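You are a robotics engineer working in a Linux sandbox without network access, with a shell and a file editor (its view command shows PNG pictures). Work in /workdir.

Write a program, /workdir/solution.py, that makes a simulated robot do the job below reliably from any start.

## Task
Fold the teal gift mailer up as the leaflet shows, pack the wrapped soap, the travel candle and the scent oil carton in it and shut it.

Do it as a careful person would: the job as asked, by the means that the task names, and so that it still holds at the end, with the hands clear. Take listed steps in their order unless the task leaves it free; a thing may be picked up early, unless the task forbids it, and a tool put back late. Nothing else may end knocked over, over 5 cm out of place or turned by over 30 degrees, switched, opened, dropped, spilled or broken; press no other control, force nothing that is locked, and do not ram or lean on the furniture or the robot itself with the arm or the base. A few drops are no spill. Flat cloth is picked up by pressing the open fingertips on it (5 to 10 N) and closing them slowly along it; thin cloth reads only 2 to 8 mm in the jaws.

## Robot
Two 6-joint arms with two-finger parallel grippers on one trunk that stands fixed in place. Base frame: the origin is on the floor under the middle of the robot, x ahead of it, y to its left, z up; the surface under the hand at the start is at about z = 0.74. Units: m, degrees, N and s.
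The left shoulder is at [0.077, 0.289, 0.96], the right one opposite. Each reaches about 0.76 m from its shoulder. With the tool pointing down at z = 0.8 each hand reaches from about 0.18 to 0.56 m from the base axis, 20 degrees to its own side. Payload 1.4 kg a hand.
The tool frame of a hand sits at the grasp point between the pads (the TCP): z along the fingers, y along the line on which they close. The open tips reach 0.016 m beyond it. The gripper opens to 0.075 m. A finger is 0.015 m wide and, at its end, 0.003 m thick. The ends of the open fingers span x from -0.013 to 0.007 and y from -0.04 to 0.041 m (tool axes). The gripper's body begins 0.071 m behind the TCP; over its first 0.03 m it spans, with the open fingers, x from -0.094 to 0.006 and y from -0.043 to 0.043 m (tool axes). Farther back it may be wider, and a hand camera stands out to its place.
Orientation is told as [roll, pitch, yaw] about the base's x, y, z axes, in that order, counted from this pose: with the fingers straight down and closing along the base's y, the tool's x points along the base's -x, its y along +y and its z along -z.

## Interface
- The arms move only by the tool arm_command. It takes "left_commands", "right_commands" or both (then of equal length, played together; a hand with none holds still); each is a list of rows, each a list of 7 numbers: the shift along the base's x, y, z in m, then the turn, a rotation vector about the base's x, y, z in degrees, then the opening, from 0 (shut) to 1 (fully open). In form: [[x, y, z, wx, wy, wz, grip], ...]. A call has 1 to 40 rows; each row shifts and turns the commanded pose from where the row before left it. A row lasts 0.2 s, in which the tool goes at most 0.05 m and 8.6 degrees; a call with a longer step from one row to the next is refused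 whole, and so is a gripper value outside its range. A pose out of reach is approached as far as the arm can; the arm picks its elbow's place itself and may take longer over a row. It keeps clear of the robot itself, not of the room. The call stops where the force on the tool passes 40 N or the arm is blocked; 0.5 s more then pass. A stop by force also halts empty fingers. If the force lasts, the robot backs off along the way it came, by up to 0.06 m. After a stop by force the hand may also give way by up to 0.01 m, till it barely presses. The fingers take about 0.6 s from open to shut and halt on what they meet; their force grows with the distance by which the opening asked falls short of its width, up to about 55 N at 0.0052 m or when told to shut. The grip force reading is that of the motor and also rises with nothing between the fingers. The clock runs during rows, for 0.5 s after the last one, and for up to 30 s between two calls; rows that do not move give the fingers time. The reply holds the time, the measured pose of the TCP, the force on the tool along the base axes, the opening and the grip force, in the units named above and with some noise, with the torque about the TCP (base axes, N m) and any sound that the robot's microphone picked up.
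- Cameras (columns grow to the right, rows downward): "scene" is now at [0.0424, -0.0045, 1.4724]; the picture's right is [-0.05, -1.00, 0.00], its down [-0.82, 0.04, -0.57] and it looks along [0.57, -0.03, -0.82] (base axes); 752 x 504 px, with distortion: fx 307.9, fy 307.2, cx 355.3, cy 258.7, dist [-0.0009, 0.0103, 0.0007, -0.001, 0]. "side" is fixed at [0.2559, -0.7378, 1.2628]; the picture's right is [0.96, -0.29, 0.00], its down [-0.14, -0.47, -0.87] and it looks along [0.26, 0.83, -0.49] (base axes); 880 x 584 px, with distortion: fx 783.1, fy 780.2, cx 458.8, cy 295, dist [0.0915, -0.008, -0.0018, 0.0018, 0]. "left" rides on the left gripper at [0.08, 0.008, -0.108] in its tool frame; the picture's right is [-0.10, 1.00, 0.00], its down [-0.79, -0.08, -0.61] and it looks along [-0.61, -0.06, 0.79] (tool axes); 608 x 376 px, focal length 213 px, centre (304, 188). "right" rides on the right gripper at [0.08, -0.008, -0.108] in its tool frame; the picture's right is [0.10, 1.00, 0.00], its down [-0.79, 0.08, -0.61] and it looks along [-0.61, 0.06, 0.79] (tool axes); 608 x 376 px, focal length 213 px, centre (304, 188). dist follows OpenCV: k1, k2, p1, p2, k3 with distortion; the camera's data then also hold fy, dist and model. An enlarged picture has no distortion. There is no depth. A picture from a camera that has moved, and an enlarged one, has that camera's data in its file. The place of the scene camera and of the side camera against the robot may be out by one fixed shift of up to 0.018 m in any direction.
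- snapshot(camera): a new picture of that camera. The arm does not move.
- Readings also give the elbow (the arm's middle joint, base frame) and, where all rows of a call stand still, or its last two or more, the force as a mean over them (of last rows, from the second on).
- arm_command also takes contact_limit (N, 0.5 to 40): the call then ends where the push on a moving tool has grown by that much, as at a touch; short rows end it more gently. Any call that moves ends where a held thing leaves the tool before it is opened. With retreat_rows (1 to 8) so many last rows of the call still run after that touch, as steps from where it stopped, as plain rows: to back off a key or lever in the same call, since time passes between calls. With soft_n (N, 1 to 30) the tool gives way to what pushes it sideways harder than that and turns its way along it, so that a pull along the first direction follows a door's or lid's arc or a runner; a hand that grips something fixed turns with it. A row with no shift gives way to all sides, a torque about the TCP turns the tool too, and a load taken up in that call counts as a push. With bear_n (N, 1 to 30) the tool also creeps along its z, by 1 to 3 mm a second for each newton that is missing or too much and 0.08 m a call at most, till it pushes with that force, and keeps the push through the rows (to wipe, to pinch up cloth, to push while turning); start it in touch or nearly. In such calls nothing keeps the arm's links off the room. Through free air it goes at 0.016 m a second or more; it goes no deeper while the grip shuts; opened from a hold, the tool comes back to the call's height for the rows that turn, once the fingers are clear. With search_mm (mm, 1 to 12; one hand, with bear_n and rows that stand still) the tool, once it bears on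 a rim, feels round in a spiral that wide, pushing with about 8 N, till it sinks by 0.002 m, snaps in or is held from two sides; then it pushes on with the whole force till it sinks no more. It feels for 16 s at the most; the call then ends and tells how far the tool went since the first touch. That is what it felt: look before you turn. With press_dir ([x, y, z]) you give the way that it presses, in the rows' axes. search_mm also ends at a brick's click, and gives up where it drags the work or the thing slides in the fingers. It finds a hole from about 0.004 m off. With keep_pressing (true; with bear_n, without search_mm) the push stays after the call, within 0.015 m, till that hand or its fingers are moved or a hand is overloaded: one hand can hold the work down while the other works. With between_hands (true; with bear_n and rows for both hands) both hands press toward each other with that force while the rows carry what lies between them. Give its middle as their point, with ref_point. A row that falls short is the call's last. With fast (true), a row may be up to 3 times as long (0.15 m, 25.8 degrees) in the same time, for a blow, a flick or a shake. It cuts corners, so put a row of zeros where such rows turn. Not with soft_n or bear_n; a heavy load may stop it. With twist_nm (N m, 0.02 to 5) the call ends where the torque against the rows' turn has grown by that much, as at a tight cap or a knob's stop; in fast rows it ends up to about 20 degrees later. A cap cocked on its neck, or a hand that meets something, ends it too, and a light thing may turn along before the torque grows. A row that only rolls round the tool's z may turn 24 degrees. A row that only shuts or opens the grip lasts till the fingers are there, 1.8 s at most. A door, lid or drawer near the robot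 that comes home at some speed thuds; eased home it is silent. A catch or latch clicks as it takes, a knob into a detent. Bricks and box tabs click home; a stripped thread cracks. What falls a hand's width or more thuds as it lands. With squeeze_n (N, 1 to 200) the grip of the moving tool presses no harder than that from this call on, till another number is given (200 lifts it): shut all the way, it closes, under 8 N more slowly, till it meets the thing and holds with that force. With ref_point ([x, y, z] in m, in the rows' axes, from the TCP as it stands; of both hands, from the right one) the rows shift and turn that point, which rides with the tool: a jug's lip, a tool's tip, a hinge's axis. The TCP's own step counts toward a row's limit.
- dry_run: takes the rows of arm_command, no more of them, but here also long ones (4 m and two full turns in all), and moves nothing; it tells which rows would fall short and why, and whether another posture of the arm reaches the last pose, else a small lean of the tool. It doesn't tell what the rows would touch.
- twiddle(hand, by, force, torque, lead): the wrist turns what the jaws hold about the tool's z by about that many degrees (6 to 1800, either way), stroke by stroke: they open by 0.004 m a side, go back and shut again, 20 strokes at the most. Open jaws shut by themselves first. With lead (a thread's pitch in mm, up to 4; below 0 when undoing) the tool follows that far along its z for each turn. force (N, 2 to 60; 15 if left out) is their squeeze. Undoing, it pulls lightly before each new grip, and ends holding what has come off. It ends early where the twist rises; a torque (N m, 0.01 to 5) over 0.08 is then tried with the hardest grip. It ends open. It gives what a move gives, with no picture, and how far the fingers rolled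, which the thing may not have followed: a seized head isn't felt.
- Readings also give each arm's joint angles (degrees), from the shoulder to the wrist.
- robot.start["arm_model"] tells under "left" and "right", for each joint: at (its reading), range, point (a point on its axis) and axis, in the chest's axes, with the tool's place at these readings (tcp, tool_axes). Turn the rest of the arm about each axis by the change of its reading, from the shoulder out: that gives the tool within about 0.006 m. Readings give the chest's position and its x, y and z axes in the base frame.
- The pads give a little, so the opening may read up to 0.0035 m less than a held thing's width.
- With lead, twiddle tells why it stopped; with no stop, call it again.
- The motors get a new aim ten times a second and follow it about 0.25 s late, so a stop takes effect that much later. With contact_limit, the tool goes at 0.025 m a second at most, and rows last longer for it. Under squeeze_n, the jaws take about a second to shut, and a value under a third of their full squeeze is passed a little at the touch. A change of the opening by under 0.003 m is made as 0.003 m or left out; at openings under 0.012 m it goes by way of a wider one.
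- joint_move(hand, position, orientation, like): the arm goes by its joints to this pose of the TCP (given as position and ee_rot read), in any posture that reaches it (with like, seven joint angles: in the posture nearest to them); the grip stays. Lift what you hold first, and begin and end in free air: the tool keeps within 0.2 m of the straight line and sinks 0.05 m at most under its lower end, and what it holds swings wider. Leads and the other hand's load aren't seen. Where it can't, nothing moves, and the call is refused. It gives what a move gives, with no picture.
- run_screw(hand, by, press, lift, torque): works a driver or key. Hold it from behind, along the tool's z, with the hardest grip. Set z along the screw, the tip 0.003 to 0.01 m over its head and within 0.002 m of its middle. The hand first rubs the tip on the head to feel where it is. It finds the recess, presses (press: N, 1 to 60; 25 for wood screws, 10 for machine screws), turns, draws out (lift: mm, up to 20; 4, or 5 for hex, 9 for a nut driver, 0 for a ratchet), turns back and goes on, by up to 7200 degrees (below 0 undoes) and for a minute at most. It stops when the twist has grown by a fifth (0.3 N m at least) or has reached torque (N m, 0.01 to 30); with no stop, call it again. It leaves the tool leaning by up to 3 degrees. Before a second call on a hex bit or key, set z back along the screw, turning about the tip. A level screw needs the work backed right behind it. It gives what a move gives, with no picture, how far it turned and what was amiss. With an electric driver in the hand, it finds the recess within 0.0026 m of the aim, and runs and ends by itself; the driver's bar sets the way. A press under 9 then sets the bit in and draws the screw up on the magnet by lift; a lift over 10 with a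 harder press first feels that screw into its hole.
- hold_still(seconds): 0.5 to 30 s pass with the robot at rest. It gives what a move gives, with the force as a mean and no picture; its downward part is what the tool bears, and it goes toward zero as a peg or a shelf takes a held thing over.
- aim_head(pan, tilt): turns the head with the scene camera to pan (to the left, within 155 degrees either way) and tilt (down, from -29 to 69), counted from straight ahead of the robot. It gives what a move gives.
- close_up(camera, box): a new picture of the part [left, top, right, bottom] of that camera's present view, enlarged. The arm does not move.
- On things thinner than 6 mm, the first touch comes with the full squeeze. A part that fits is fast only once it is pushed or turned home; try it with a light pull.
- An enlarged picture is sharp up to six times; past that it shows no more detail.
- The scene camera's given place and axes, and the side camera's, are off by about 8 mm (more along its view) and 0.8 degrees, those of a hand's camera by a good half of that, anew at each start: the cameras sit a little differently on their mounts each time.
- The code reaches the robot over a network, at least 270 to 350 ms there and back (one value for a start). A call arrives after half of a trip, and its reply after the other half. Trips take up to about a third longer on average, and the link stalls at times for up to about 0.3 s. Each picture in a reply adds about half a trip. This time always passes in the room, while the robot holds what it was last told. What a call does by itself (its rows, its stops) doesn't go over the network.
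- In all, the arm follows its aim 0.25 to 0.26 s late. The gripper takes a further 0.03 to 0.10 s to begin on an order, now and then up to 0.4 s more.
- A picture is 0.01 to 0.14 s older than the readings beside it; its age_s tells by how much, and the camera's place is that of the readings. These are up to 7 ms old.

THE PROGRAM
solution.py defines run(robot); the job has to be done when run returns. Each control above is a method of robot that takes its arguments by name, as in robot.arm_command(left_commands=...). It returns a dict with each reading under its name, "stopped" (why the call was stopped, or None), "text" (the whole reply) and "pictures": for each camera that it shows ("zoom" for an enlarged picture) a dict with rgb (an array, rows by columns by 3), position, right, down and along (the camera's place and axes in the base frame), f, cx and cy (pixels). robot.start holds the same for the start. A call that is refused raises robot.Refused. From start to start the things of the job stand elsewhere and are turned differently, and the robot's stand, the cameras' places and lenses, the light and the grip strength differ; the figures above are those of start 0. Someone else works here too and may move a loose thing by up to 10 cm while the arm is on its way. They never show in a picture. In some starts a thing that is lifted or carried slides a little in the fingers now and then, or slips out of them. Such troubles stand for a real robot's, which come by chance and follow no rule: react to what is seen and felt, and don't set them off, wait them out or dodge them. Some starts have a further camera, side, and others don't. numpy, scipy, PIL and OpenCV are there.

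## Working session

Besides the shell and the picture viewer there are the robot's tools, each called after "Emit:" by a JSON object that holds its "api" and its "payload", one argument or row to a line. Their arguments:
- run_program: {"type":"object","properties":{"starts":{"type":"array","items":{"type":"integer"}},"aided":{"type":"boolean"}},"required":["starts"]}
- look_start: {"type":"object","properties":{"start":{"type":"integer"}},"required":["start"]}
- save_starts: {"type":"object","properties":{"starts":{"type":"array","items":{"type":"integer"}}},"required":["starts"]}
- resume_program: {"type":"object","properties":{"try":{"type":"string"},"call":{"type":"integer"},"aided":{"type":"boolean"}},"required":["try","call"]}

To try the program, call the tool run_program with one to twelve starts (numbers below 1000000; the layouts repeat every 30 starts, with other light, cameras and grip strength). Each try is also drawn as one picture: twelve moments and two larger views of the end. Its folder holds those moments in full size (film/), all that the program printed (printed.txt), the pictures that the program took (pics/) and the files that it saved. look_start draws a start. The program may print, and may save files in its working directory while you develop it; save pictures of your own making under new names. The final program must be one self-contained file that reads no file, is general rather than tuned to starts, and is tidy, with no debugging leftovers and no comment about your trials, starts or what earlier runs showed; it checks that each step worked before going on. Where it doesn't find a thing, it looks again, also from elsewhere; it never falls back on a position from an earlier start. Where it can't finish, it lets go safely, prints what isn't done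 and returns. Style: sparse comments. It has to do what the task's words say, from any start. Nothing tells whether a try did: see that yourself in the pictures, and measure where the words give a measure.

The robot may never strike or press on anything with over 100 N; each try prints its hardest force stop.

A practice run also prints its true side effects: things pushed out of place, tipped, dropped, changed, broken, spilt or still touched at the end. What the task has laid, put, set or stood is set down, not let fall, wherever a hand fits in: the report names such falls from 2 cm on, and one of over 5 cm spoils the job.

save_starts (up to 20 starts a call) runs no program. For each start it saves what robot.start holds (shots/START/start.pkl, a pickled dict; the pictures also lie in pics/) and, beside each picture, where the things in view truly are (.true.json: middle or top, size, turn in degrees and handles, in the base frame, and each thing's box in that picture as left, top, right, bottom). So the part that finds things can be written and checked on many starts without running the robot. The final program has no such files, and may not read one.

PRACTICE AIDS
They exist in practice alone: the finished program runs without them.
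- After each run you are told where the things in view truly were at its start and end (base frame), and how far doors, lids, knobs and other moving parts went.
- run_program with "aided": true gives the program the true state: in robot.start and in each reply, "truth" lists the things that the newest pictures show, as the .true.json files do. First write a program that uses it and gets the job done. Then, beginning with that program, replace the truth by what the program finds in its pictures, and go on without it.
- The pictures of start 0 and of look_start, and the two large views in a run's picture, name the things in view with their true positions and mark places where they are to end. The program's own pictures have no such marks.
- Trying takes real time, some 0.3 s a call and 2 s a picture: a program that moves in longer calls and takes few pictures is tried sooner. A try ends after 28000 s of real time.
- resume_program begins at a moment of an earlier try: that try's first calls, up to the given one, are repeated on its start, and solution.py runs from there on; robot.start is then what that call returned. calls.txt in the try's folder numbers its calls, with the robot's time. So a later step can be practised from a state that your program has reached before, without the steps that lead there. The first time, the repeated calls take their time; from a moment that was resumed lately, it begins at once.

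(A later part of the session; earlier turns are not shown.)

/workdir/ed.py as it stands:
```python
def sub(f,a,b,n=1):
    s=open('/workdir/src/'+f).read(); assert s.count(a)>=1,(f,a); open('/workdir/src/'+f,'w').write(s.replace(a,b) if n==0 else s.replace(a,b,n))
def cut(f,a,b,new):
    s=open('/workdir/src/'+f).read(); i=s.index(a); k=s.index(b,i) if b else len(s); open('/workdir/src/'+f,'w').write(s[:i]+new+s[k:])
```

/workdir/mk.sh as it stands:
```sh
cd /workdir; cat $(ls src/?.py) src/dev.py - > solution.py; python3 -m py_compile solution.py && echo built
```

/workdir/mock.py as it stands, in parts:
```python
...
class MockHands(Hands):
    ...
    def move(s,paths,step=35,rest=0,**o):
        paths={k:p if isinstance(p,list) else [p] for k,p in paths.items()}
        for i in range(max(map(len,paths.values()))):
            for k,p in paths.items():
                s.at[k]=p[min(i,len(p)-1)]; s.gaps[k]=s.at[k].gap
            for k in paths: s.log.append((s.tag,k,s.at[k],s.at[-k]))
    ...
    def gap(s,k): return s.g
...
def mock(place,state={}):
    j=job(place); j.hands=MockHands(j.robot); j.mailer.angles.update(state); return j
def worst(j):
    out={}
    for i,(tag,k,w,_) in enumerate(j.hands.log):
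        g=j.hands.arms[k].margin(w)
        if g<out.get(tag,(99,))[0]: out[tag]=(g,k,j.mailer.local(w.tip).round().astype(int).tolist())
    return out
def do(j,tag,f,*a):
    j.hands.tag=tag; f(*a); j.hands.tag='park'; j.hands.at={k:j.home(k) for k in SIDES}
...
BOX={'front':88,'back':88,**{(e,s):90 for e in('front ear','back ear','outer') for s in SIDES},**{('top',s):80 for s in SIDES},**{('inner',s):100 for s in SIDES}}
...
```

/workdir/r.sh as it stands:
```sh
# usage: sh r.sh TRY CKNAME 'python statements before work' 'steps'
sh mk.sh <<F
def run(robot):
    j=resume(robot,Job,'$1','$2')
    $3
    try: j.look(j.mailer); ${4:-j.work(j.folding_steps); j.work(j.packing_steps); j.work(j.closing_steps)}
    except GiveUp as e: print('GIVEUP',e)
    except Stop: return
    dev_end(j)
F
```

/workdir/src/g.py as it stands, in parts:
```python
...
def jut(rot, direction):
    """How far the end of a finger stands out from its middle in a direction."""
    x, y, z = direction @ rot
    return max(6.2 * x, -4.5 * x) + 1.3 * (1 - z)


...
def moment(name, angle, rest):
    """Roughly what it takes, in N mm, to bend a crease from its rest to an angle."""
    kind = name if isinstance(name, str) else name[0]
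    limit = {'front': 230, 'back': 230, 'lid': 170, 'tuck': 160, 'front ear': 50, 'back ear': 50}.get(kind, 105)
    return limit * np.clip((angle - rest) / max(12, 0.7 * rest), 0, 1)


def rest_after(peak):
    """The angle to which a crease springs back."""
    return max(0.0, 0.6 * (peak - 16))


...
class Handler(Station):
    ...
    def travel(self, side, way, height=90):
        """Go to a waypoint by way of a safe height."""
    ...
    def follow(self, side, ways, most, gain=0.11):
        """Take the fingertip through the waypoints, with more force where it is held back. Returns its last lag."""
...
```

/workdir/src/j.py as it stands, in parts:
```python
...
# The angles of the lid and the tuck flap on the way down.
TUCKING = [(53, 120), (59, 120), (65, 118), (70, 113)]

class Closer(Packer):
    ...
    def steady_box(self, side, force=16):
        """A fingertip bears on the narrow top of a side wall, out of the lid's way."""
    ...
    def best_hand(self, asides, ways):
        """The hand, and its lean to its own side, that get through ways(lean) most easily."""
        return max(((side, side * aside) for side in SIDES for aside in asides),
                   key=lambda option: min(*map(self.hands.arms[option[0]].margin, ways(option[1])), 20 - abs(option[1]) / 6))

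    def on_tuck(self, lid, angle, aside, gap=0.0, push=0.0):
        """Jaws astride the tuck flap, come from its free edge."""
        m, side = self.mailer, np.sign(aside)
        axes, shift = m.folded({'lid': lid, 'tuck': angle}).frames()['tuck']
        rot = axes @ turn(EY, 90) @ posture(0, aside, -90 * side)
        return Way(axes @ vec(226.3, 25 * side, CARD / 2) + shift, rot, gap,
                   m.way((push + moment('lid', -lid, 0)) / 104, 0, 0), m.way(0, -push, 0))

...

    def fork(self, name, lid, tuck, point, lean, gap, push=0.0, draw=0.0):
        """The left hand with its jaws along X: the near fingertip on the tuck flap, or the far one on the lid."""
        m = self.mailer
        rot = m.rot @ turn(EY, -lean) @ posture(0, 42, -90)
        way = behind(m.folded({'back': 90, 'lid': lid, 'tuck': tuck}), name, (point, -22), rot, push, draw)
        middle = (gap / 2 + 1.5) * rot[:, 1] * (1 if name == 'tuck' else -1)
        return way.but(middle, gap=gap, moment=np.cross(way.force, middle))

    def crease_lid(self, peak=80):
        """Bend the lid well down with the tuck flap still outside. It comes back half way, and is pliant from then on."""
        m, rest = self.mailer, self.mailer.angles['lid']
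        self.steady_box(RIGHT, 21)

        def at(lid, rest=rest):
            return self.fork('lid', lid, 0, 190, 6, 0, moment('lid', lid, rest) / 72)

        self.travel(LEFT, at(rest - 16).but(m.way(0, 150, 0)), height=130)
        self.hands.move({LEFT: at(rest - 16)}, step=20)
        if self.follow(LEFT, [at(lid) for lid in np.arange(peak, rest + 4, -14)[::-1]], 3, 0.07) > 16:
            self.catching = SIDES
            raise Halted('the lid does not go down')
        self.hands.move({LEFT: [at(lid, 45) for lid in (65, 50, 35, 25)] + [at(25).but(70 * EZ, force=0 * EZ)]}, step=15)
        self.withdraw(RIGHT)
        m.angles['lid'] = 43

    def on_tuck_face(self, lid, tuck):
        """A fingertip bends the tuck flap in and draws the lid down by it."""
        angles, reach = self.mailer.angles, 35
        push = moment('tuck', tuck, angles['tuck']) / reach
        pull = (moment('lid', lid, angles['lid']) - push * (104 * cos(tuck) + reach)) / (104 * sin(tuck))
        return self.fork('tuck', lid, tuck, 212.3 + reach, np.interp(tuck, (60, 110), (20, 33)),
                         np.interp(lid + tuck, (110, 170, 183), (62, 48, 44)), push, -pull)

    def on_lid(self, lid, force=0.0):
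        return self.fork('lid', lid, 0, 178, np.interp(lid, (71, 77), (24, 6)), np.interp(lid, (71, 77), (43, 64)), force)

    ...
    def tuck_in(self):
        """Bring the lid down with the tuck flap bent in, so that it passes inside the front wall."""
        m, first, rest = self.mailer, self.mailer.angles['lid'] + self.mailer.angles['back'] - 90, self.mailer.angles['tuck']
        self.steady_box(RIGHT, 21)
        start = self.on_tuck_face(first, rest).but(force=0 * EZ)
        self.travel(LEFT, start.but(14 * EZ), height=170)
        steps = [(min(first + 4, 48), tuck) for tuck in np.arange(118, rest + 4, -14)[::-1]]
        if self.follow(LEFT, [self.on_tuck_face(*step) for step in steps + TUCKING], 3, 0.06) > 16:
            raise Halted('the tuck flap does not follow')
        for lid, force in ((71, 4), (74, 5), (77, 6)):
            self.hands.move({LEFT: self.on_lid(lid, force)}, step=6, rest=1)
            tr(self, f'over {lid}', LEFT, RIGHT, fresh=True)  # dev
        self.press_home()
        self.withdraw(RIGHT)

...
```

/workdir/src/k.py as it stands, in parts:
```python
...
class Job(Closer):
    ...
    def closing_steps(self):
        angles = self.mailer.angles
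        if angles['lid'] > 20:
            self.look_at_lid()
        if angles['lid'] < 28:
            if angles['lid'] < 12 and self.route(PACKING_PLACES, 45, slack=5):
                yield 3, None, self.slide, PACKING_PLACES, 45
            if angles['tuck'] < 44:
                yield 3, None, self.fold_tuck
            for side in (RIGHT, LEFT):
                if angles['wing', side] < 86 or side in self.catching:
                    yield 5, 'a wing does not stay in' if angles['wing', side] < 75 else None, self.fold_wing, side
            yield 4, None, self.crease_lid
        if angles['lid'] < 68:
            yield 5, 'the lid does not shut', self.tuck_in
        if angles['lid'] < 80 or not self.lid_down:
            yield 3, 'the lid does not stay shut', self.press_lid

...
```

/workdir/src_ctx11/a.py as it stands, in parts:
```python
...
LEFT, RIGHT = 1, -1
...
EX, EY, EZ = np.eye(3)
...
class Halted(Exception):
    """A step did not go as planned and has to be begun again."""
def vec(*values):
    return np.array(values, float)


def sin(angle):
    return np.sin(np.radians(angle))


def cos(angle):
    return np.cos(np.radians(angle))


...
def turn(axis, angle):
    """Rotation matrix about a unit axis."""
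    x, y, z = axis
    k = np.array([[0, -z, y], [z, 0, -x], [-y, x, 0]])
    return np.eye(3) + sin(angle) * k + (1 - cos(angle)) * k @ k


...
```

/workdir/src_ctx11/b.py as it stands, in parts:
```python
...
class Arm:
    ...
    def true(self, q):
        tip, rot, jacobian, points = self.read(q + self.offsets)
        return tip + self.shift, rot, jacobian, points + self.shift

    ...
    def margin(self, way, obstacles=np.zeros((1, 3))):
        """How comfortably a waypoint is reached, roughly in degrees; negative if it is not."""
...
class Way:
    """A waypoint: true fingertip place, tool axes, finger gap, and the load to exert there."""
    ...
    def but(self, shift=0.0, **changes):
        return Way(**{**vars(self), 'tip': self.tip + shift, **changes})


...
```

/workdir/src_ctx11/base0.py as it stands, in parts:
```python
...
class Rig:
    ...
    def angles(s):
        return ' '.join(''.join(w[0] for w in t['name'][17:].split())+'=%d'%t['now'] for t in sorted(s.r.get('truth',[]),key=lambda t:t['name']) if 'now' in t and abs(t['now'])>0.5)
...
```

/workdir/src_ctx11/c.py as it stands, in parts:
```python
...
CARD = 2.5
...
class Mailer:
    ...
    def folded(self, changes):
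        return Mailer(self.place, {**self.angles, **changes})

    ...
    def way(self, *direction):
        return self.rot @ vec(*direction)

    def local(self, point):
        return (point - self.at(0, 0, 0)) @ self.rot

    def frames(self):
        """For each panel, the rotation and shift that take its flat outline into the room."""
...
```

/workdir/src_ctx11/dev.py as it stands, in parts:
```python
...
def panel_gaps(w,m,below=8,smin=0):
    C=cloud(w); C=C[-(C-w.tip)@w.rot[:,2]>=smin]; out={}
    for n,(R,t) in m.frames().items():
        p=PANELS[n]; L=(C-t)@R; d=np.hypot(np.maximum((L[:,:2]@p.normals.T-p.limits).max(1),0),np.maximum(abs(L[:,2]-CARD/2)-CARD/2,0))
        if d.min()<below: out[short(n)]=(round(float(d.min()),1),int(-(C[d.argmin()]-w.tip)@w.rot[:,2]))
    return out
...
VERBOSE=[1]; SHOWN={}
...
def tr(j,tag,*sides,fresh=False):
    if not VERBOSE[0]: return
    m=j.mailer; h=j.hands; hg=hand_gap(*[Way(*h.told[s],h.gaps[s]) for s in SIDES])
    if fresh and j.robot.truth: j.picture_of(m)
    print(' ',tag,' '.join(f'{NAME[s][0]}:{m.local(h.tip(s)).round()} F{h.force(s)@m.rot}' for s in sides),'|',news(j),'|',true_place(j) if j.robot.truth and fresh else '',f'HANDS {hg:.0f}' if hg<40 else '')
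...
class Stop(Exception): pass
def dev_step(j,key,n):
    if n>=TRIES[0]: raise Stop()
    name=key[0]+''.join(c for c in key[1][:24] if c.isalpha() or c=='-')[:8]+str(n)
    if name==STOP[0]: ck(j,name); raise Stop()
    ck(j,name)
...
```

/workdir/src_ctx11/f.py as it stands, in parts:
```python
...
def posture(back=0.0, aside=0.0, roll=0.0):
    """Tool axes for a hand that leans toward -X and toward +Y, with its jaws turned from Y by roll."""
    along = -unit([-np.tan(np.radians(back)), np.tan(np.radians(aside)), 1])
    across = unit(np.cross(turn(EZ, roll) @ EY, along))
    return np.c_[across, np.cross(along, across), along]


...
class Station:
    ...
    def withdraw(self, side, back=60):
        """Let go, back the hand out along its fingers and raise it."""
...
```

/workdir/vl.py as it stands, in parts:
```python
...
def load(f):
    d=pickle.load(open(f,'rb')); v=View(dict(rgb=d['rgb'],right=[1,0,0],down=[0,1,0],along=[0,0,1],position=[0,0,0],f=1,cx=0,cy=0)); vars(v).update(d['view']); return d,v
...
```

```bash
cd /workdir && cat mock.py | head -80; cat runs/074_start*/printed.txt | cut -c1-200 | head -40
```

```text
from off import *
class MockHands(Hands):
    g=8.8
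    def __init__(s,robot): super().__init__(robot); s.log=[]; s.at={k:Way((250,k*440,920),DOWN) for k in SIDES}; s.tag=''
    def move(s,paths,step=35,rest=0,**o):
        paths={k:p if isinstance(p,list) else [p] for k,p in paths.items()}
        for i in range(max(map(len,paths.values()))):
            for k,p in paths.items():
                s.at[k]=p[min(i,len(p)-1)]; s.gaps[k]=s.at[k].gap
            for k in paths: s.log.append((s.tag,k,s.at[k],s.at[-k]))
    def pose(s,k): return s.at[k].tip,s.at[k].rot
    def gap(s,k): return s.g
    def trim(s,k): pass
    def stiffness(s,k): return np.eye(3)*1e-3
    def tip(s,k): return s.at[k].tip+1e-3
    def force(s,k): return np.zeros(3)
import off
off.VERBOSE[0]=0; off.say=lambda *a:None; off.Station.confirm=lambda j:None
def mock(place,state={}):
    j=job(place); j.hands=MockHands(j.robot); j.mailer.angles.update(state); return j
def worst(j):
    out={}
    for i,(tag,k,w,_) in enumerate(j.hands.log):
        g=j.hands.arms[k].margin(w)
        if g<out.get(tag,(99,))[0]: out[tag]=(g,k,j.mailer.local(w.tip).round().astype(int).tolist())
    return out
def do(j,tag,f,*a):
    j.hands.tag=tag; f(*a); j.hands.tag='park'; j.hands.at={k:j.home(k) for k in SIDES}
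def make_box(j):
    m=j.mailer
    m.angles['front']=8; do(j,'pryF',j.pry_front); m.angles['front']=22
    do(j,'raise',j.raise_back); do(j,'front',j.fold_front); do(j,'back',j.fold_back)
    do(j,'earR',j.fold_ears,RIGHT,80); do(j,'earL',j.fold_ears,LEFT,80); do(j,'square',j.square_walls)
    for s in (RIGHT,LEFT): do(j,'pry'+NAME[s][0],j.pry_side,s); do(j,'roll'+NAME[s][0],j.roll_side,s)
BOX={'front':88,'back':88,**{(e,s):90 for e in('front ear','back ear','outer') for s in SIDES},**{('top',s):80 for s in SIDES},**{('inner',s):100 for s in SIDES}}
def shut(j):
    for s in SIDES: do(j,'wing'+NAME[s][0],j.fold_wing,s)
    do(j,'tuck',j.fold_tuck); do(j,'close',j.tuck_in)
  look 429 [418.6 200.7   1.5] 0.74/259 front=88 back=88 lid=-4 tuck=53 Lfrea=90 Lbaea=90 Lou=90 Lto=80 Lin=100 Lwi=90 Rfrea=90 Rbaea=90 Rou=90 Rto=80 Rin=100 Rwi=96 | off [-9.4 17.7  0.5] Lto 80!=86 
== tuck_in1 call 429 t=0
  landed 1.4 r:[-11. -89.  62.] F[ 0.5  0.7 -1.4] | front=90 back=89 lid=-6 tuck=54 Lfrea=90 Lbaea=90 Lou=90 Lto=86 Lin=94 Lwi=91 Rfrea=90 Rbaea=90 Rou=90 Rto=84 Rin=96 Rwi=97 |  
  bearing r:[-12. -86.  62.] F[ -0.8  -1.4 -20.3] |  |  
    gap 56 extra [-0.5  0.   0. ] lag [-4.9  0.   0.3] l:[ 75. -22. 184.] F[ 0.2  0.1 -1.9] | lid=-3 tuck=74 | [428. 183.   1.] 
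    gap 56 extra [-1.3  0.1 -0.4] lag [-6.5  0.5 -4.3] l:[ 73. -23. 182.] F[ 0.4 -0.2 -4.6] | lid=-2 tuck=85 | [428. 183.   1.] 
    gap 56 extra [-1.4  0.2 -0.7] lag [-1.5  1.7 -2.3] l:[ 68. -24. 180.] F[ 0.2  0.  -5. ] | lid=1 tuck=87 | [428. 183.   1.] 
    gap 56 extra [-1.5  0.3 -1.5] lag [-0.9  0.8 -7.4] l:[ 65. -23. 177.] F[ 1.2 -0.7 -7.5] | lid=2 tuck=98 | [428. 183.   1.] 
    gap 56 extra [-1.4  0.4 -2.2] lag [ 1.5  1.  -6.3] l:[ 63. -23. 176.] F[ 1.4 -0.7 -8.2] | back=90 lid=3 tuck=99 | [428. 183.   1.] 
    gap 56 extra [-1.1  0.5 -2.9] lag [ 2.1  0.7 -6.1] l:[ 62. -23. 176.] F[ 1.6 -0.6 -9.1] | tuck=101 | [428. 183.   1.] 
    gap 54 extra [3.  0.5 0. ] lag [42.2 -0.7 26.2] l:[ -4. -21. 135.] F[ 3.1  1.3 -5.3] | lid=46 tuck=85 | [428. 183.   1.] 
    gap 54 extra [3.  0.3 1. ] lag [21.8 -1.9  8.7] l:[ 16. -20. 152.] F[ 7.5 -0.9 -6.6] | back=87 lid=35 tuck=97 | [428. 183.   1.] 
    gap 54 extra [3.  0.2 0.8] lag [ 9.2 -1.6 -1. ] l:[ 29. -20. 162.] F[ 6.9 -1.6 -6.6] | lid=26 tuck=100 | [428. 183.   1.] 
    gap 52 extra [-0.4  0.2 -2.3] lag [-31.3   0.6 -29. ] l:[ 49. -23. 178.] F[ 4.4 -1.1 -7.1] | back=86 lid=14 tuck=102 | [428. 183.   1.] 
    gap 52 extra [3.  0.2 0.5] lag [32.1 -0.8 25.4] l:[-14. -21. 124.] F[ 3.7  1.5 -4. ] | back=90 lid=55 tuck=84 | [428. 183.   1.] 
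    gap 52 extra [3. 0. 2.] lag [20.8 -1.6 14.1] l:[ -3. -20. 135.] F[ 7.4 -0.3 -3.7] | back=87 lid=50 tuck=95 | [428. 183.   1.] 
   HALTED the lid does not go down
  look 464 [418.7 200.1   1.1] 0.73/200 lid=32 tuck=59 | off [-9.3 18.1  0.1] lid 32!=28 Lto 80!=86 Lin 100!=94
  lid 28.0 63.2
== fold_wing-1 call 468 t=1070
  landed -2.7 l:[-11.  87.  64.] F[ 1.6 -0.8 -3.4] | back=90 lid=28 tuck=60 Lou=90 |  
  landed -1.3 l:[-11.  89.  64.] F[ 1.1 -0.4 -2.8] |  |  
  bearing l:[-10.  86.  65.] F[  0.1   0.7 -17. ] |  |  
    gap 0 extra [-0.1  0.  -0.2] lag [-0.7  0.1 -2.1] r:[  4. -68.  91.] F[ 0.9  1.7 -0.6] | lid=25 Rwi=128 | [428. 182.   1.] 
    gap 0 extra [-0.1 -0.1 -0.6] lag [ 0.1 -1.2 -3.1] r:[ 13. -55.  98.] F[ 1.4  1.8 -0.6] | lid=20 Rwi=147 | [428. 182.   1.] 
    gap 0 extra [-0.1  0.  -0.7] lag [-0.6  1.3 -0.8] r:[ 26. -52. 101.] F[ 2.3  1.9 -0.8] | lid=16 Rwi=161 | [428. 182.   1.] 
    gap 0 extra [-0.4  0.3 -0.7] lag [-2.2  2.4 -0.1] r:[ 37. -50. 103.] F[ 1.7  0.4 -0.3] | lid=12 Rwi=172 | [428. 182.   1.] 
  peak r:[ 37. -50. 103.] F[ 1.7  0.4 -0.3] l:[-10.  87.  65.] F[  0.3   0.4 -17.3] |  | [428. 182.   1.] 
  look 489 [419.1 199.7   1.1] 0.68/218 lid=23 Rwi=99 | off [-9.9 17.7  0.1] Lto 80!=86 Lin 100!=94
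  lid 26.4 61.2
== fold_wing1 call 493 t=1115
  landed 1.1 r:[-11. -89.  62.] F[ 0.7  1.  -1.5] | back=89 lid=22 Lou=90 Rwi=101 |  
  bearing r:[-11. -85.  63.] F[ -0.5  -1.  -15.5] |  |  
    gap 0 extra [ 0.  -0.   0.2] lag [ 0.  -0.4  1.5] l:[-0. 84. 85.] F[-0.9 -0.2 -0.4] | Lwi=101 | [429. 182.   1.] 
    gap 0 extra [-0.   0.2  0.1] lag [-0.1  2.6 -0.8] l:[ 4. 66. 91.] F[-1.5  0.5  0.3] | Lwi=124 | [429. 182.   1.] 
    gap 0 extra [-0.1  0.5 -0. ] lag [-0.6  2.5 -1. ] l:[15. 54. 97.] F[-0.7  0.6  0.8] | Lwi=146 | [429. 182.   1.] 
    gap 0 extra [-0.3  0.5 -0.2] lag [-2.3 -0.2 -1.8] l:[ 29.  51. 102.] F[0.3 0.3 0.3] | lid=14 Lwi=161 | [429. 182.   1.] 
    gap 0 extra [-0.5  0.3 -0.2] lag [-1.7 -2.1  0.5] l:[ 38.  49. 103.] F[0.6 0.5 0.3] | lid=11 Lwi=172 | [429. 182.   1.] 
  peak l:[ 38.  49. 103.] F[0.6 0.5 0.3] r:[-11. -85.  63.] F[ -0.5  -1.1 -15.5] |  | [429. 182.   1.] 
  look 515 [419.3 199.7   0.9] 0.69/225 Lwi=98 | off [-9.7 17.7 -0.1] Lto 80!=86 Lin 100!=94
```

```bash
cd /workdir && python3 - <<'E'
import json,glob
t=json.load(open(glob.glob('shots/0/pics/*scene.true.json')[0]))
t=t if isinstance(t,list) else t.get('things',t)
for x in t:
    if any(k in x['name'] for k in ('lid','tuck')) or x['name']=='teal gift mailer': print(x)
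E
cat > t24.py <<'E'
from mock import *
for p in ((400,56,1),(410,85,0),(428,183,1),(440,60,0),(395,120,8),(440,200,4)):
  for peak,back in ((112,-28),(126,-42),(130,-40),(128,-36)):
    j=mock(p,{**BOX,'tuck':0,'lid':0}); m=j.mailer; j.hands.g=3; do(j,'t',j.fold_tuck,peak,back)
    print(p,peak,back,{k:(round(v[0]),*v[1:]) for k,v in worst(j).items()},end=' ')
    w=[w for t,k,w,o in j.hands.log if np.linalg.norm(w.moment)>100][-1]; print()
E
python3 t24.py
```

```text
{'name': 'teal gift mailer', 'centre': [0.413, 0.13, 0.741], 'size': [0.186, 0.108, 0.003], 'yaw': -81.0, 'tilt': 0, 'foot_top_z': [0.74, 0.743], 'box': [253, 278, 330, 329]}
(400, 56, 1) 112 -28 {'t': (10, 1, [-12, 90, 60])} 
(400, 56, 1) 126 -42 {'t': (10, 1, [-12, 90, 60])} 
(400, 56, 1) 130 -40 {'t': (3, -1, [111, -25, 133])} 
(400, 56, 1) 128 -36 {'t': (0, -1, [106, -25, 137])} 
(410, 85, 0) 112 -28 {'t': (12, -1, [94, -25, 147])} 
(410, 85, 0) 126 -42 {'t': (13, -1, [114, -25, 132])} 
(410, 85, 0) 130 -40 {'t': (5, -1, [111, -25, 133])} 
(410, 85, 0) 128 -36 {'t': (2, -1, [106, -25, 137])} 
(428, 183, 1) 112 -28 {'t': (5, -1, [60, -25, 173])} 
(428, 183, 1) 126 -42 {'t': (5, -1, [60, -25, 173])} 
(428, 183, 1) 130 -40 {'t': (5, -1, [60, -25, 173])} 
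(428, 183, 1) 128 -36 {'t': (5, -1, [60, -25, 173])} 
(440, 60, 0) 112 -28 {'t': (14, -1, [94, -25, 147])} 
(440, 60, 0) 126 -42 {'t': (14, -1, [114, -25, 132])} 
(440, 60, 0) 130 -40 {'t': (6, -1, [111, -25, 133])} 
(440, 60, 0) 128 -36 {'t': (3, -1, [106, -25, 137])} 
(395, 120, 8) 112 -28 {'t': (-1, 1, [-12, 90, 60])} 
(395, 120, 8) 126 -42 {'t': (-1, 1, [-12, 90, 60])} 
(395, 120, 8) 130 -40 {'t': (-1, 1, [-12, 90, 60])} 
(395, 120, 8) 128 -36 {'t': (-1, 1, [-12, 90, 60])} 
(440, 200, 4) 112 -28 {'t': (-5, 1, [60, 110, 178])} 
(440, 200, 4) 126 -42 {'t': (-5, 1, [60, 110, 178])} 
(440, 200, 4) 130 -40 {'t': (-5, 1, [60, 110, 178])} 
(440, 200, 4) 128 -36 {'t': (-5, 1, [60, 110, 178])} 
```

```bash
cd /workdir && python3 - <<'E'
import pickle
d=pickle.load(open('runs/063_start6/ck_end.pkl','rb'))
for k,v in d['truth'].items():
    if 'lid' in k or 'tuck' in k or 'inner' in k: print(v)
E
cat src/f.py
```

```text
{'name': 'teal gift mailer right inner wall', 'centre': [0.432, 0.095, 0.77], 'handles': [[0.433, 0.096, 0.751]], 'moves': 'turns', 'axis': [-1.0, 0.04, 0.0], 'pivot': [0.432, 0.095, 0.797], 'now': 94.9, 'shut_open': [90.0, 0.0]}
{'name': 'teal gift mailer left inner wall', 'centre': [0.44, 0.268, 0.77], 'handles': [[0.44, 0.268, 0.751]], 'moves': 'turns', 'axis': [1.0, -0.04, 0.0], 'pivot': [0.44, 0.269, 0.797], 'now': 93.5, 'shut_open': [90.0, 0.0]}
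{'name': 'teal gift mailer left lid wing', 'centre': [0.44, 0.261, 0.774], 'handles': [[0.429, 0.258, 0.756]], 'moves': 'turns', 'axis': [-1.0, 0.04, -0.04], 'pivot': [0.441, 0.263, 0.794], 'now': 98.5, 'shut_open': [90.0, 0.0]}
{'name': 'teal gift mailer lid', 'centre': [0.436, 0.182, 0.794], 'moves': 'turns', 'axis': [-0.04, -1.0, 0.0], 'pivot': [0.489, 0.179, 0.796], 'now': 91.3, 'shut_open': [90.0, 0.0]}
{'name': 'teal gift mailer tuck flap', 'centre': [0.385, 0.184, 0.768], 'handles': [[0.385, 0.184, 0.752]], 'moves': 'turns', 'axis': [-0.04, -1.0, 0.0], 'pivot': [0.384, 0.184, 0.792], 'now': 88.3, 'shut_open': [90.0, 0.0]}
{'name': 'teal gift mailer right lid wing', 'centre': [0.433, 0.103, 0.774], 'handles': [[0.423, 0.107, 0.756]], 'moves': 'turns', 'axis': [1.0, -0.04, 0.04], 'pivot': [0.435, 0.1, 0.794], 'now': 100.0, 'shut_open': [90.0, 0.0]}
# ---------------------------------------------------------------- looking and moving about

# Where a hand looks at the blank from: along its reach, across it, height; lean back, lean aside, roll.
LOOKOUTS = [(-40, 0, 170, 10, 0, 0), (-60, 60, 110, 35, 25, 50), (20, 40, 70, 10, 35, -70),
            (-110, 0, 80, 42, 0, 0), (-20, -50, 90, 25, -30, -60), (-60, -40, 100, 15, -25, 75),
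            (0, 0, 130, 20, 10, 30), (-70, 20, 120, 25, -10, -30)]


def posture(back=0.0, aside=0.0, roll=0.0):
    """Tool axes for a hand that leans toward -X and toward +Y, with its jaws turned from Y by roll."""
    along = -unit([-np.tan(np.radians(back)), np.tan(np.radians(aside)), 1])
    across = unit(np.cross(turn(EZ, roll) @ EY, along))
    return np.c_[across, np.cross(along, across), along]


def slant(side, toward, rise):
    """Tool axes for a low hand that comes from its side, swung toward -X and raised over the table."""
    return turn(EZ, side * toward) @ posture(0, side * (90 - rise))


class Station:
    """The robot at its table: both hands, the head's camera and what is known of the mailer."""

    def __init__(self, robot):
        self.robot, self.hands = robot, Hands(robot)
        self.mailer = self.scene = self.table = self.last_look = None
        self.tabs = {s: 0 for s in SIDES}
        self.head_turn, self.head_shift = np.eye(3), np.zeros(3)

    def home(self, side):
        return Way((250, 460 if side == LEFT else -420, 920), DOWN)

    def park(self, *sides):
        ways = {s: Way(*self.hands.pose(s), self.hands.gaps[s]) for s in sides}
        self.hands.move({s: [way.but(max(0, TABLE + 120 - way.tip[2]) * EZ), self.home(s).but(gap=way.gap)]
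                         for s, way in ways.items()}, step=45)

    def withdraw(self, side, back=60):
        """Let go, back the hand out along its fingers and raise it."""
        hands = self.hands
        way = Way(*hands.pose(side), hands.gaps[side])
        if hands.gap(side) > way.gap + 1.5:
            way.gap = hands.gap(side) + 14
        out = way.but(-back * way.rot[:, 2] + (60 - back) * EZ)
        hands.move({side: [way] * 3 + [out, out.but(max(0, TABLE + 100 - out.tip[2]) * EZ)]}, step=25, squeeze_n=200)

    def get_clear(self):
        self.hands.carrying = False
        waiting = sorted(SIDES, key=lambda s: -self.hands.tip(s)[2])
        for back in (60, 60, 25, 0, 0, -20, 0, 0):
            side = waiting.pop(0)
            try:
                if self.hands.tip(side)[2] < TABLE + 150:
                    self.withdraw(side, back)
                self.park(side)
            except Halted:
                waiting.append(side)
            if not waiting:
                return

    def corrected(self, picture):
        view = View(picture)
        view.rot, view.eye = self.head_turn @ view.rot, view.eye + self.head_shift
        return view

    def close_up(self, box):
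        view = self.corrected(self.robot.close_up(camera='scene', box=box)['pictures']['zoom'])
        view.box = box
        return view

    def hand_view(self, side):
        hands = self.hands
        picture = hands.note(self.robot.snapshot(camera=NAME[side]))['pictures'][NAME[side]]
        sighting = Sighting(picture, hands.joints(side), hands.reading(side), hands.gap(side))
        sighting.view.rot, sighting.view.eye = sighting.expected(hands.arms[side])
        return sighting.view

    def enlarge(self, points, border=30):
        """A close-up from the head's camera that takes in these points."""
        pixels, size = self.scene.project(np.array(points)), self.scene.size
        middle = (pixels.max(0) + pixels.min(0)) / 2
        half = size * np.clip(((np.ptp(pixels, axis=0) / 2 + border * self.scene.f / 800) / size).max(), 0.085, 0.5)
        middle = np.clip(middle, half, size - half)
        return self.close_up([int(v) for v in np.r_[middle - half, middle + half]])

    def picture_of(self, mailer, border=30):
        return self.enlarge(np.vstack(mailer.corners()), border)

    def survey(self):
        """Find the flat blank and set the head's camera right by it."""
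        for pan in (6, 30, -20):
            self.hands.note(self.robot.aim_head(pan=pan, tilt=60))
            self.head_turn, self.head_shift = np.eye(3), np.zeros(3)
            self.scene = View(self.robot.snapshot(camera='scene')['pictures']['scene'])
            mailer, score = find_mailer(self.scene, Mailer((400, 100, 0)), range(-180, 180, 4), 450)
            if score < 0.6:
                continue
            view = self.picture_of(mailer)
            rot, eye = view.rot, view.eye
            fit_edges(mailer, view, [20, 12, 8, 6], place=(20, 20, 5))
            share, count = fit_edges(mailer, view, [8, 5, 3, 2, 2], camera=(1, 10))
            if share > 0.7 and count > 200:
                self.mailer, self.head_turn, self.head_shift = mailer, view.rot @ rot.T, view.eye - eye
                self.table = Table(self.overview(), mailer)
                return
        raise GiveUp('the flat mailer was not found')

    def lookout(self, side, spec, gap):
        arm, (along, across, height, back, aside, roll) = self.hands.arms[side], spec
        out = self.mailer.at(20, 0, 0) - arm.points[0]
        facing = turn(EZ, np.degrees(np.arctan2(out[1], out[0])))
        rot, distance = facing @ posture(back, side * aside, side * roll), np.hypot(*out[:2]) + along
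        for _ in range(12):
            tip = vec(*arm.points[0][:2], TABLE) + facing @ vec(distance, side * across, height)
            if arm.margin(Way(tip, rot)) > 5:
                return Way(tip, rot, gap)
            distance += 25 * np.sign(430 - distance)
        return None

    def calibrate_arm(self, side):
        """Learn how the arm truly stands from its own camera's pictures of the blank."""
        hands, arm, sightings = self.hands, self.hands.arms[side], []
        for i, spec in enumerate(LOOKOUTS):
            way = self.lookout(side, spec, 0.0 if i % 2 else FULL_GAP)
            if way is None or len(sightings) >= 6:
                continue
            hands.move({side: way}, step=45, rest=3)
            picture = hands.note(self.robot.snapshot(camera=NAME[side]))['pictures'][NAME[side]]
            hands.trim(side)
            sighting = Sighting(picture, hands.joints(side), hands.reading(side), hands.gap(side))
            if locate_camera(arm, sighting, self.mailer, rough=len(sightings) < 2):
                sightings.append(sighting)
                fit_arm(arm, sightings)
        self.park(side)
        fingertips = find_fingertips(arm, sightings)
        misfits = fit_arm(arm, sightings, fingertips)
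        say('calibrated', side, np.round(misfits, 1), len(fingertips), arm.offsets, arm.shift, arm.lens_shift)  # dev
        return len(fingertips) > 0 and sum(m < 5 for m in misfits) >= 5

    def calibrate(self):
        for _ in range(4):
            try:
                self.park(*SIDES)
                self.survey()
                if all(map(self.calibrate_arm, SIDES)) and fit_edges(
                        self.mailer, self.picture_of(self.mailer), [2], place=(0.1, 0.1, 0.1))[0] > 0.7:
                    return
            except Halted as why:
                say('   HALTED', why)  # dev
                self.get_clear()
        raise GiveUp('the arms could not be calibrated')

    def overview(self):
        self.scene = self.corrected(self.robot.snapshot(camera='scene')['pictures']['scene'])
        return self.scene

    def look(self, before):
        """With the hands out of the way, see where the mailer is and how it is folded now."""
        m = self.mailer
        fixed = [(name, s) for s in SIDES if self.tabs[s] for name in (*ROLL, 'front ear', 'back ear')]
        fixed += ['base'] + ['front', 'back'] * all(self.tabs.values())
        fixed += [('wing', s) for s in SIDES if m.angles['lid'] > 60]
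        for attempt in range(4):
            shut = ['lid', 'tuck'] if m.angles['lid'] > 60 and attempt == 0 else []
            creases = [name for name in PANELS if name not in fixed + shut]
            view = self.enlarge(np.vstack(m.corners() + Mailer(m.place, before.angles).corners()), 40)
            dev_keep(self, view, m, before, creases)  # dev
            m = read_creases(m, view, creases)
            share, count = fit_edges(m, view, [2], place=(0.1, 0.1, 0.1))
            dev_seen(self, m, view, share, count)  # dev
            if share > (0.3 if attempt > 1 else 0.45) and count > 50:
                self.mailer, self.last_look = m, view
                return
            m = find_mailer(self.overview(), before if attempt % 2 else self.mailer, range(-60, 61, 3), 170)[0]
        raise GiveUp('the mailer is not to be seen')

    def confirm(self):
        """Make sure that no card has turned up where there was none at the last look."""
        view = self.close_up(self.last_look.box)
        scale = view.f / np.linalg.norm(self.mailer.at(0, 0, 0) - view.eye)
        leaning = [self.mailer.folded({'back': self.mailer.angles['back'] + a}) for a in (-10, 0, 10)]
        known = np.max([self.last_look.teal] + [silhouette(m, view) for m in leaning], 0).astype('uint8')
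        known = cv2.dilate(known, np.ones((int(8 * scale),) * 2))
        fresh = cv2.morphologyEx((view.teal > known).astype('uint8'), cv2.MORPH_OPEN, np.ones((3, 3)))
        if fresh.sum() > 100 * scale ** 2: say('   confirm', fresh.sum() / scale ** 2)  # dev
        if fresh.sum() > 900 * scale ** 2:
            raise Halted('the mailer has moved')
```

```bash
cd /workdir && python3 - <<'E'
from ed import *
cut('j.py','    def on_tuck(self','    def fork(','''    def on_tuck(self, lid, angle, aside, gap=0.0, push=0.0, lid_rest=0.0):
        """Jaws astride the tuck flap, come from its free edge."""
        m, side = self.mailer, np.sign(aside)
        axes, shift = m.folded({'lid': lid, 'tuck': angle}).frames()['tuck']
        rot = axes @ turn(EY, 90) @ posture(0, aside, -90 * side)
        return Way(axes @ vec(226.3, 25 * side, CARD / 2) + shift, rot, gap,
                   (push + moment('lid', -lid, -lid_rest)) / 104 * m.way(cos(lid), 0, sin(lid)), m.way(0, -push, 0))

    def fold_tuck(self, peak=126, back=-42):
        """Crease the tuck flap, bending the lid back as far as the wrist needs it."""
        m, hands, lid, rest = self.mailer, self.hands, self.mailer.angles['lid'], self.mailer.angles['tuck']
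        side, aside = self.best_hand((30, 42, 54), lambda a: [self.on_tuck(lid, rest, a), self.on_tuck(back, peak, a, push=160)])
        after, lid_after = max(rest, rest_after(peak)), -rest_after(-back)
        self.steady_box(-side)
        around = self.on_tuck(lid, rest, aside, gap=60, lid_rest=lid)
        self.travel(side, around.but(m.way(0, 85 * side, 5)), height=150)
        hands.move({side: around}, step=15)
        hands.move({side: around.but(gap=0)}, squeeze_n=30, rest=5)
        tr(self, f'astride {hands.gap(side):.1f}', side, -side, fresh=True)  # dev
        if not 1 < hands.gap(side) < 6:
            raise Halted('the tuck flap is not in the jaws')
        hands.move({side: [self.on_tuck(b, a, aside, push=moment('tuck', a, rest))
                           for b, a in np.linspace((lid, rest), (back, peak), 7)[1:]]}, step=10, rest=2)
        tr(self, f'tuck {hands.gap(side):.1f}', side, fresh=True)  # dev
        ways = [self.on_tuck(b, a, aside, 0, moment('tuck', a, after), lid_after)
                for b, a in np.linspace((back, peak), (lid_after, after), 4)]
        hands.move({side: ways}, step=12)
        tr(self, 'eased', side, fresh=True)  # dev
        around = ways[-1].but(gap=40)
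        hands.move({side: [around] * 3 + [around.but(m.way(0, 100 * side, 5))]}, step=15, squeeze_n=200)
        self.withdraw(-side)
        m.angles.update(lid=lid_after, tuck=after)

''')
sub('j.py',"TUCKING = [(53, 120), (59, 120), (65, 118), (70, 113)]","TUCKING = [(52, 80), (54, 92), (54, 104), (55, 116), (60, 119), (65, 117), (70, 112)]")
sub('j.py','''        steps = [(min(first + 4, 48), tuck) for tuck in np.arange(118, rest + 4, -14)[::-1]]
        if self.follow(LEFT, [self.on_tuck_face(*step) for step in steps + TUCKING], 3, 0.06) > 16:''','''        if self.follow(LEFT, [self.on_tuck_face(lid, tuck) for lid, tuck in TUCKING if tuck > rest + 4], 3, 0.06) > 16:''')
sub('j.py','def crease_lid(self, peak=80)','def crease_lid(self, peak=75)')
sub('j.py',"for lid in (65, 50, 35, 25)]","for lid in (60, 45, 30, 20)]")
sub('j.py',"[at(lid, 45) for","[at(lid, 40) for")
sub('j.py',"[at(25).but(70","[at(20).but(70")
sub('j.py',"m.angles['lid'] = 43","m.angles['lid'] = 40")
sub('j.py',"angles, reach = self.mailer.angles, 35","angles, reach = self.mailer.angles, 36")
sub('k.py',"if angles['tuck'] < 44:","if angles['tuck'] < 55:")
E
sh mk.sh </dev/null
cat > t25.py <<'E'
from mock import *
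j=mock((410,85,0),{**BOX,('wing',1):96,('wing',-1):96,'tuck':67,'lid':40}); m=j.mailer
def tips(w): return [m.local(w.tip+s*(w.gap/2+1.5)*w.rot[:,1]).round() for s in (-1,1)]
def far(w,L):
    p=m.local(w.tip+(w.gap/2+1.5)*w.rot[:,1]); n=vec(cos(L),0,sin(L)); d=p-vec(54.1,0,55.9); return round(d@n-1.25-jut(w.rot,-n),1),round(d@vec(-sin(L),0,cos(L)))
for L,T in [(40,67)]+TUCKING:
    w=j.on_tuck_face(L,T); print(L,T,*tips(w),w.force,'far',far(w,L),'tip',round(54.1-104*sin(L)-49.5*sin(L+T)),round(56+104*cos(L)+49.5*cos(L+T)),round(j.hands.arms[1].margin(w)),panel_gaps(w,m.folded({'lid':L,'tuck':T}),12))
for L,T in [(71,103),(74,100),(77,97),(91,88)]:
    w=j.on_lid(L,5); print(L,T,*tips(w),round(j.hands.arms[1].margin(w)),panel_gaps(w,m.folded({'lid':L,'tuck':T}),12))
E
python3 t25.py
```

```text
built
40 67 [-49. -22. 130.] [ 12. -22. 154.] [ 0.  0. -0.] far (np.float64(27.3), 103) tip -60 121 43 {'tuck': (0.0, 2)}
52 80 [-58. -22. 100.] [ -4. -22. 125.] [ 0.8  0.  -1. ] far (np.float64(14.9), 88) tip -65 87 34 {'lid': (9.5, 0), 'tuck': (0.0, 2)}
54 92 [-54. -22.  90.] [ -4. -22. 117.] [ 1.9  0.  -1.4] far (np.float64(10.9), 83) tip -58 76 31 {'lid': (6.6, 2), 'tuck': (0.0, 0)}
54 104 [-48. -22.  85.] [ -2. -22. 113.] [ 3.1  0.  -1.7] far (np.float64(9.7), 79) tip -49 71 29 {'lid': (5.6, 2), 'tuck': (0.0, 0)}
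55 116 [-41. -22.  80.] [  1. -22. 108.] [ 4.2  0.  -2.1] far (np.float64(8.8), 73) tip -39 67 29 {'lid': (5.0, 3), 'tuck': (0.3, 0)}
60 119 [-41. -22.  72.] [ -0. -22.  98.] [ 4.4  0.  -2.1] far (np.float64(5.4), 68) tip -37 59 29 {'lid': (0.9, 0), 'tuck': (2.0, 2)}
65 117 [-43. -22.  64.] [ -3. -22.  89.] [ 4.5  0.  -2. ] far (np.float64(1.9), 66) tip -38 50 28 {'front': (11.7, 11), 'lid': (0.0, 0), 'tuck': (1.8, 2)}
70 112 [-46. -22.  55.] [ -7. -22.  81.] [ 4.3  0.  -1.7] far (np.float64(-1.7), 66) tip -42 42 27 {'front': (3.3, 15), 'lid': (0.0, 0), 'tuck': (1.6, 2)}
71 103 [-52. -22.  64.] [-10. -22.  83.] 31 {'front': (5.6, 2), 'lid': (0.0, 0), 'tuck': (2.5, 3)}
74 100 [-66. -22.  65.] [-11. -22.  80.] 37 {'front': (8.3, 0), 'lid': (0.0, 3)}
77 97 [-79. -22.  70.] [-12. -22.  77.] 44 {'lid': (0.0, 0)}
91 88 [-82. -22.  53.] [-15. -22.  60.] 42 {'lid': (0.0, 2)}
```

```bash
cd /workdir && sh r.sh 063_start6 fold_tuck1 "VERBOSE[0]=1; TRIES[0]=3; j.tuck_in=lambda f=j.tuck_in:(VERBOSE.__setitem__(0,3),f()); j.tuck_in.__name__='tuck_in'" "j.work(j.closing_steps)"
```

```text
built
```

Emit:
{"api": "resume_program", "payload": {
  "try": "063_start6",
  "call": 351,
  "aided": true
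}}

```text
start 6: the program crashed; ended at 868 s after 1 calls; force stops 0; side effects: none; picture: runs/077_start6/film.png
truly, at the start (base frame, m): teal gift mailer middle [0.383, 0.332, 0.741], turned -63.0 degrees; wrapped soap middle [0.345, -0.182, 0.759], turned -21.0 degrees; teal gift mailer inside top [0.387, 0.334, 0.743], turned -63.0 degrees; travel candle middle [0.384, -0.101, 0.761], turned -24.0 degrees; scent oil carton middle [0.412, -0.02, 0.761], turned -29.0 degrees; teal gift mailer front wall middle [0.311, 0.295, 0.741], turned to 0.0 degrees (shut 90.0, open 0.0); teal gift mailer right front ear middle [0.363, 0.194, 0.741], turned to -0.0 degrees (shut 90.0, open 0.0); teal gift mailer right outer wall middle [0.438, 0.224, 0.741], turned to -0.0 degrees (shut 90.0, open 0.0); teal gift mailer right wall top middle [0.452, 0.197, 0.741], turned to 0.0 degrees (shut 90.0, open 0.0); teal gift mailer back wall middle [0.456, 0.369, 0.741], turned to -0.0 degrees (shut 90.0, open 0.0); teal gift mailer left front ear middle [0.261, 0.397, 0.741], turned to -0.0 degrees (shut 90.0, open 0.0); teal gift mailer right back ear middle [0.506, 0.267, 0.741], turned to 0.0 degrees (shut 90.0, open 0.0); teal gift mailer right inner wall middle [0.466, 0.17, 0.741], turned to 0.0 degrees (shut 90.0, open 0.0); teal gift mailer left outer wall middle [0.329, 0.44, 0.741], turned to -0.0 degrees (shut 90.0, open 0.0); teal gift mailer left wall top middle [0.315, 0.467, 0.741], turned to 0.0 degrees (shut 90.0, open 0.0); teal gift mailer left back ear middle [0.404, 0.469, 0.741], turned to 0.0 degrees (shut 90.0, open 0.0)
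truly, at the end (base frame, m): teal gift mailer middle [0.421, 0.186, 0.741], turned -86.0 degrees; wrapped soap middle [0.421, 0.144, 0.753], turned 6.0 degrees; teal gift mailer inside top [0.425, 0.186, 0.743], turned -86.0 degrees; travel candle middle [0.434, 0.201, 0.755], turned -52.0 degrees; scent oil carton middle [0.415, 0.24, 0.755], turned 6.0 degrees; teal gift mailer left wall top middle [0.415, 0.276, 0.797], turned to 81.4 degrees (shut 90.0, open 0.0); teal gift mailer left front ear middle [0.384, 0.274, 0.768], turned to 89.5 degrees (shut 90.0, open 0.0); teal gift mailer left lid wing middle [0.465, 0.291, 0.85], turned to 9.4 degrees (shut 90.0, open 0.0); teal gift mailer left outer wall middle [0.414, 0.279, 0.769], turned to 89.5 degrees (shut 90.0, open 0.0); teal gift mailer left inner wall middle [0.415, 0.272, 0.771], turned to 97.8 degrees (shut 90.0, open 0.0); teal gift mailer left back ear middle [0.445, 0.278, 0.768], turned to 89.5 degrees (shut 90.0, open 0.0); teal gift mailer front wall middle [0.367, 0.182, 0.769], turned to 89.6 degrees (shut 90.0, open 0.0); teal gift mailer tuck flap middle [0.477, 0.19, 0.925], turned to -0.0 degrees (shut 90.0, open 0.0); teal gift mailer lid middle [0.476, 0.19, 0.849], turned to 0.1 degrees (shut 90.0, open 0.0); teal gift mailer back wall middle [0.476, 0.19, 0.769], turned to 89.4 degrees (shut 90.0, open 0.0); gift goods board middle [0.381, -0.102, 0.744], turned -24.0 degrees
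truly, parts that move: teal gift mailer front wall turns from 90 (shut) to 0 (open) degrees: 0 at the start, 0 to 153.3 on the way, 89.6 at the end; teal gift mailer right front ear turns from 90 (shut) to 0 (open) degrees: -0 at the start, -49.6 to 168.2 on the way, 89.5 at the end; teal gift mailer right outer wall turns from 90 (shut) to 0 (open) degrees: -0 at the start, -0.1 to 90.5 on the way, 89.6 at the end; teal gift mailer right wall top turns from 90 (shut) to 0 (open) degrees: 0 at the start, 0 to 92.2 on the way, 79.8 at the end; teal gift mailer back wall turns from 90 (shut) to 0 (open) degrees: -0 at the start, -0 to 148.9 on the way, 89.4 at the end; teal gift mailer left front ear turns from 90 (shut) to 0 (open) degrees: -0 at the start, -49.6 to 153 on the way, 89.5 at the end; teal gift mailer right back ear turns from 90 (shut) to 0 (open) degrees: 0 at the start, -27.5 to 165.7 on the way, 89.5 at the end; teal gift mailer right inner wall turns from 90 (shut) to 0 (open) degrees: 0 at the start, 0 to 110.5 on the way, 99.3 at the end
  look 352 [412.1 203.5   4.5] 0.79/208 front=88 back=88 Lfrea=90 Lbaea=90 Lou=90 Lto=80 Lin=100 Lwi=10 Rfrea=90 Rbaea=90 Rou=90 Rto=80 Rin=100 | off [-8.9 17.5  0.5] 
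Traceback (most recent call last):
  File "solution.py", line 2109, in run
    try: j.look(j.mailer); j.work(j.closing_steps)
                           ~~~~~~^^^^^^^^^^^^^^^^^
  File "solution.py", line 1944, in work
    dev_step(self, key, tries[key])  # dev
    ~~~~~~~~^^^^^^^^^^^^^^^^^^^^^^^
  File "solution.py", line 2054, in dev_step
    ck(j,name)
    ~~^^^^^^^^
  File "solution.py", line 1988, in ck
    pickle.dump(dict(n=j.robot.n,job=plain(j),hands={**plain(j.hands),'state':st,'goals':{s:vars(w) for s,w in j.hands.goals.items()}},arms={s:plain(a) for s,a in j.hands.arms.items()},scene=plain(j.scene),mailer=plain(j.mailer),table=plain(j.table),goods=[plain(g) for g in getattr(j,'goods',[])],truth=j.robot.truth),open(f'ck_{name}.pkl','wb'))
    ~~~~~~~~~~~^^^^^^^^^^^^^^^^^^^^^^^^^^^^^^^^^^^^^^^^^^^^^^^^^^^^^^^^^^^^^^^^^^^^^^^^^^^^^^^^^^^^^^^^^^^^^^^^^^^^^^^^^^^^^^^^^^^^^^^^^^^^^^^^^^^^^^^^^^^^^^^^^^^^^^^^^^^^^^^^^^^^^^^^^^^^^^^^^^^^^^^^^^^^^^^^^^^^^^^^^^^^^^^^^^^^^^^^^^^^^^^^^^^^^^^^^^^^^^^^^^^^^^^^^^^^^^^^^^^^^^^^^^^^^^^^^^^^^^^^^^^^^^^^^^^^^^^^^^^^^^^^^^^^^^^^^^^^^^^^^^^^^^^^^^^^
AttributeError: Can't get local object 'run.<locals>.<lambda>'
```

```bash
cd /workdir && python3 - <<'E'
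from ed import *
sub('dev.py',"def dev_step(j,key,n):\n","LOUD={}\ndef dev_step(j,key,n):\n    if LOUD: VERBOSE[0]=LOUD.get(key[0],1)\n")
E
sh r.sh 063_start6 fold_tuck1 "LOUD['tuck_in']=3; TRIES[0]=3" "j.work(j.closing_steps)"
```

```text
built
```

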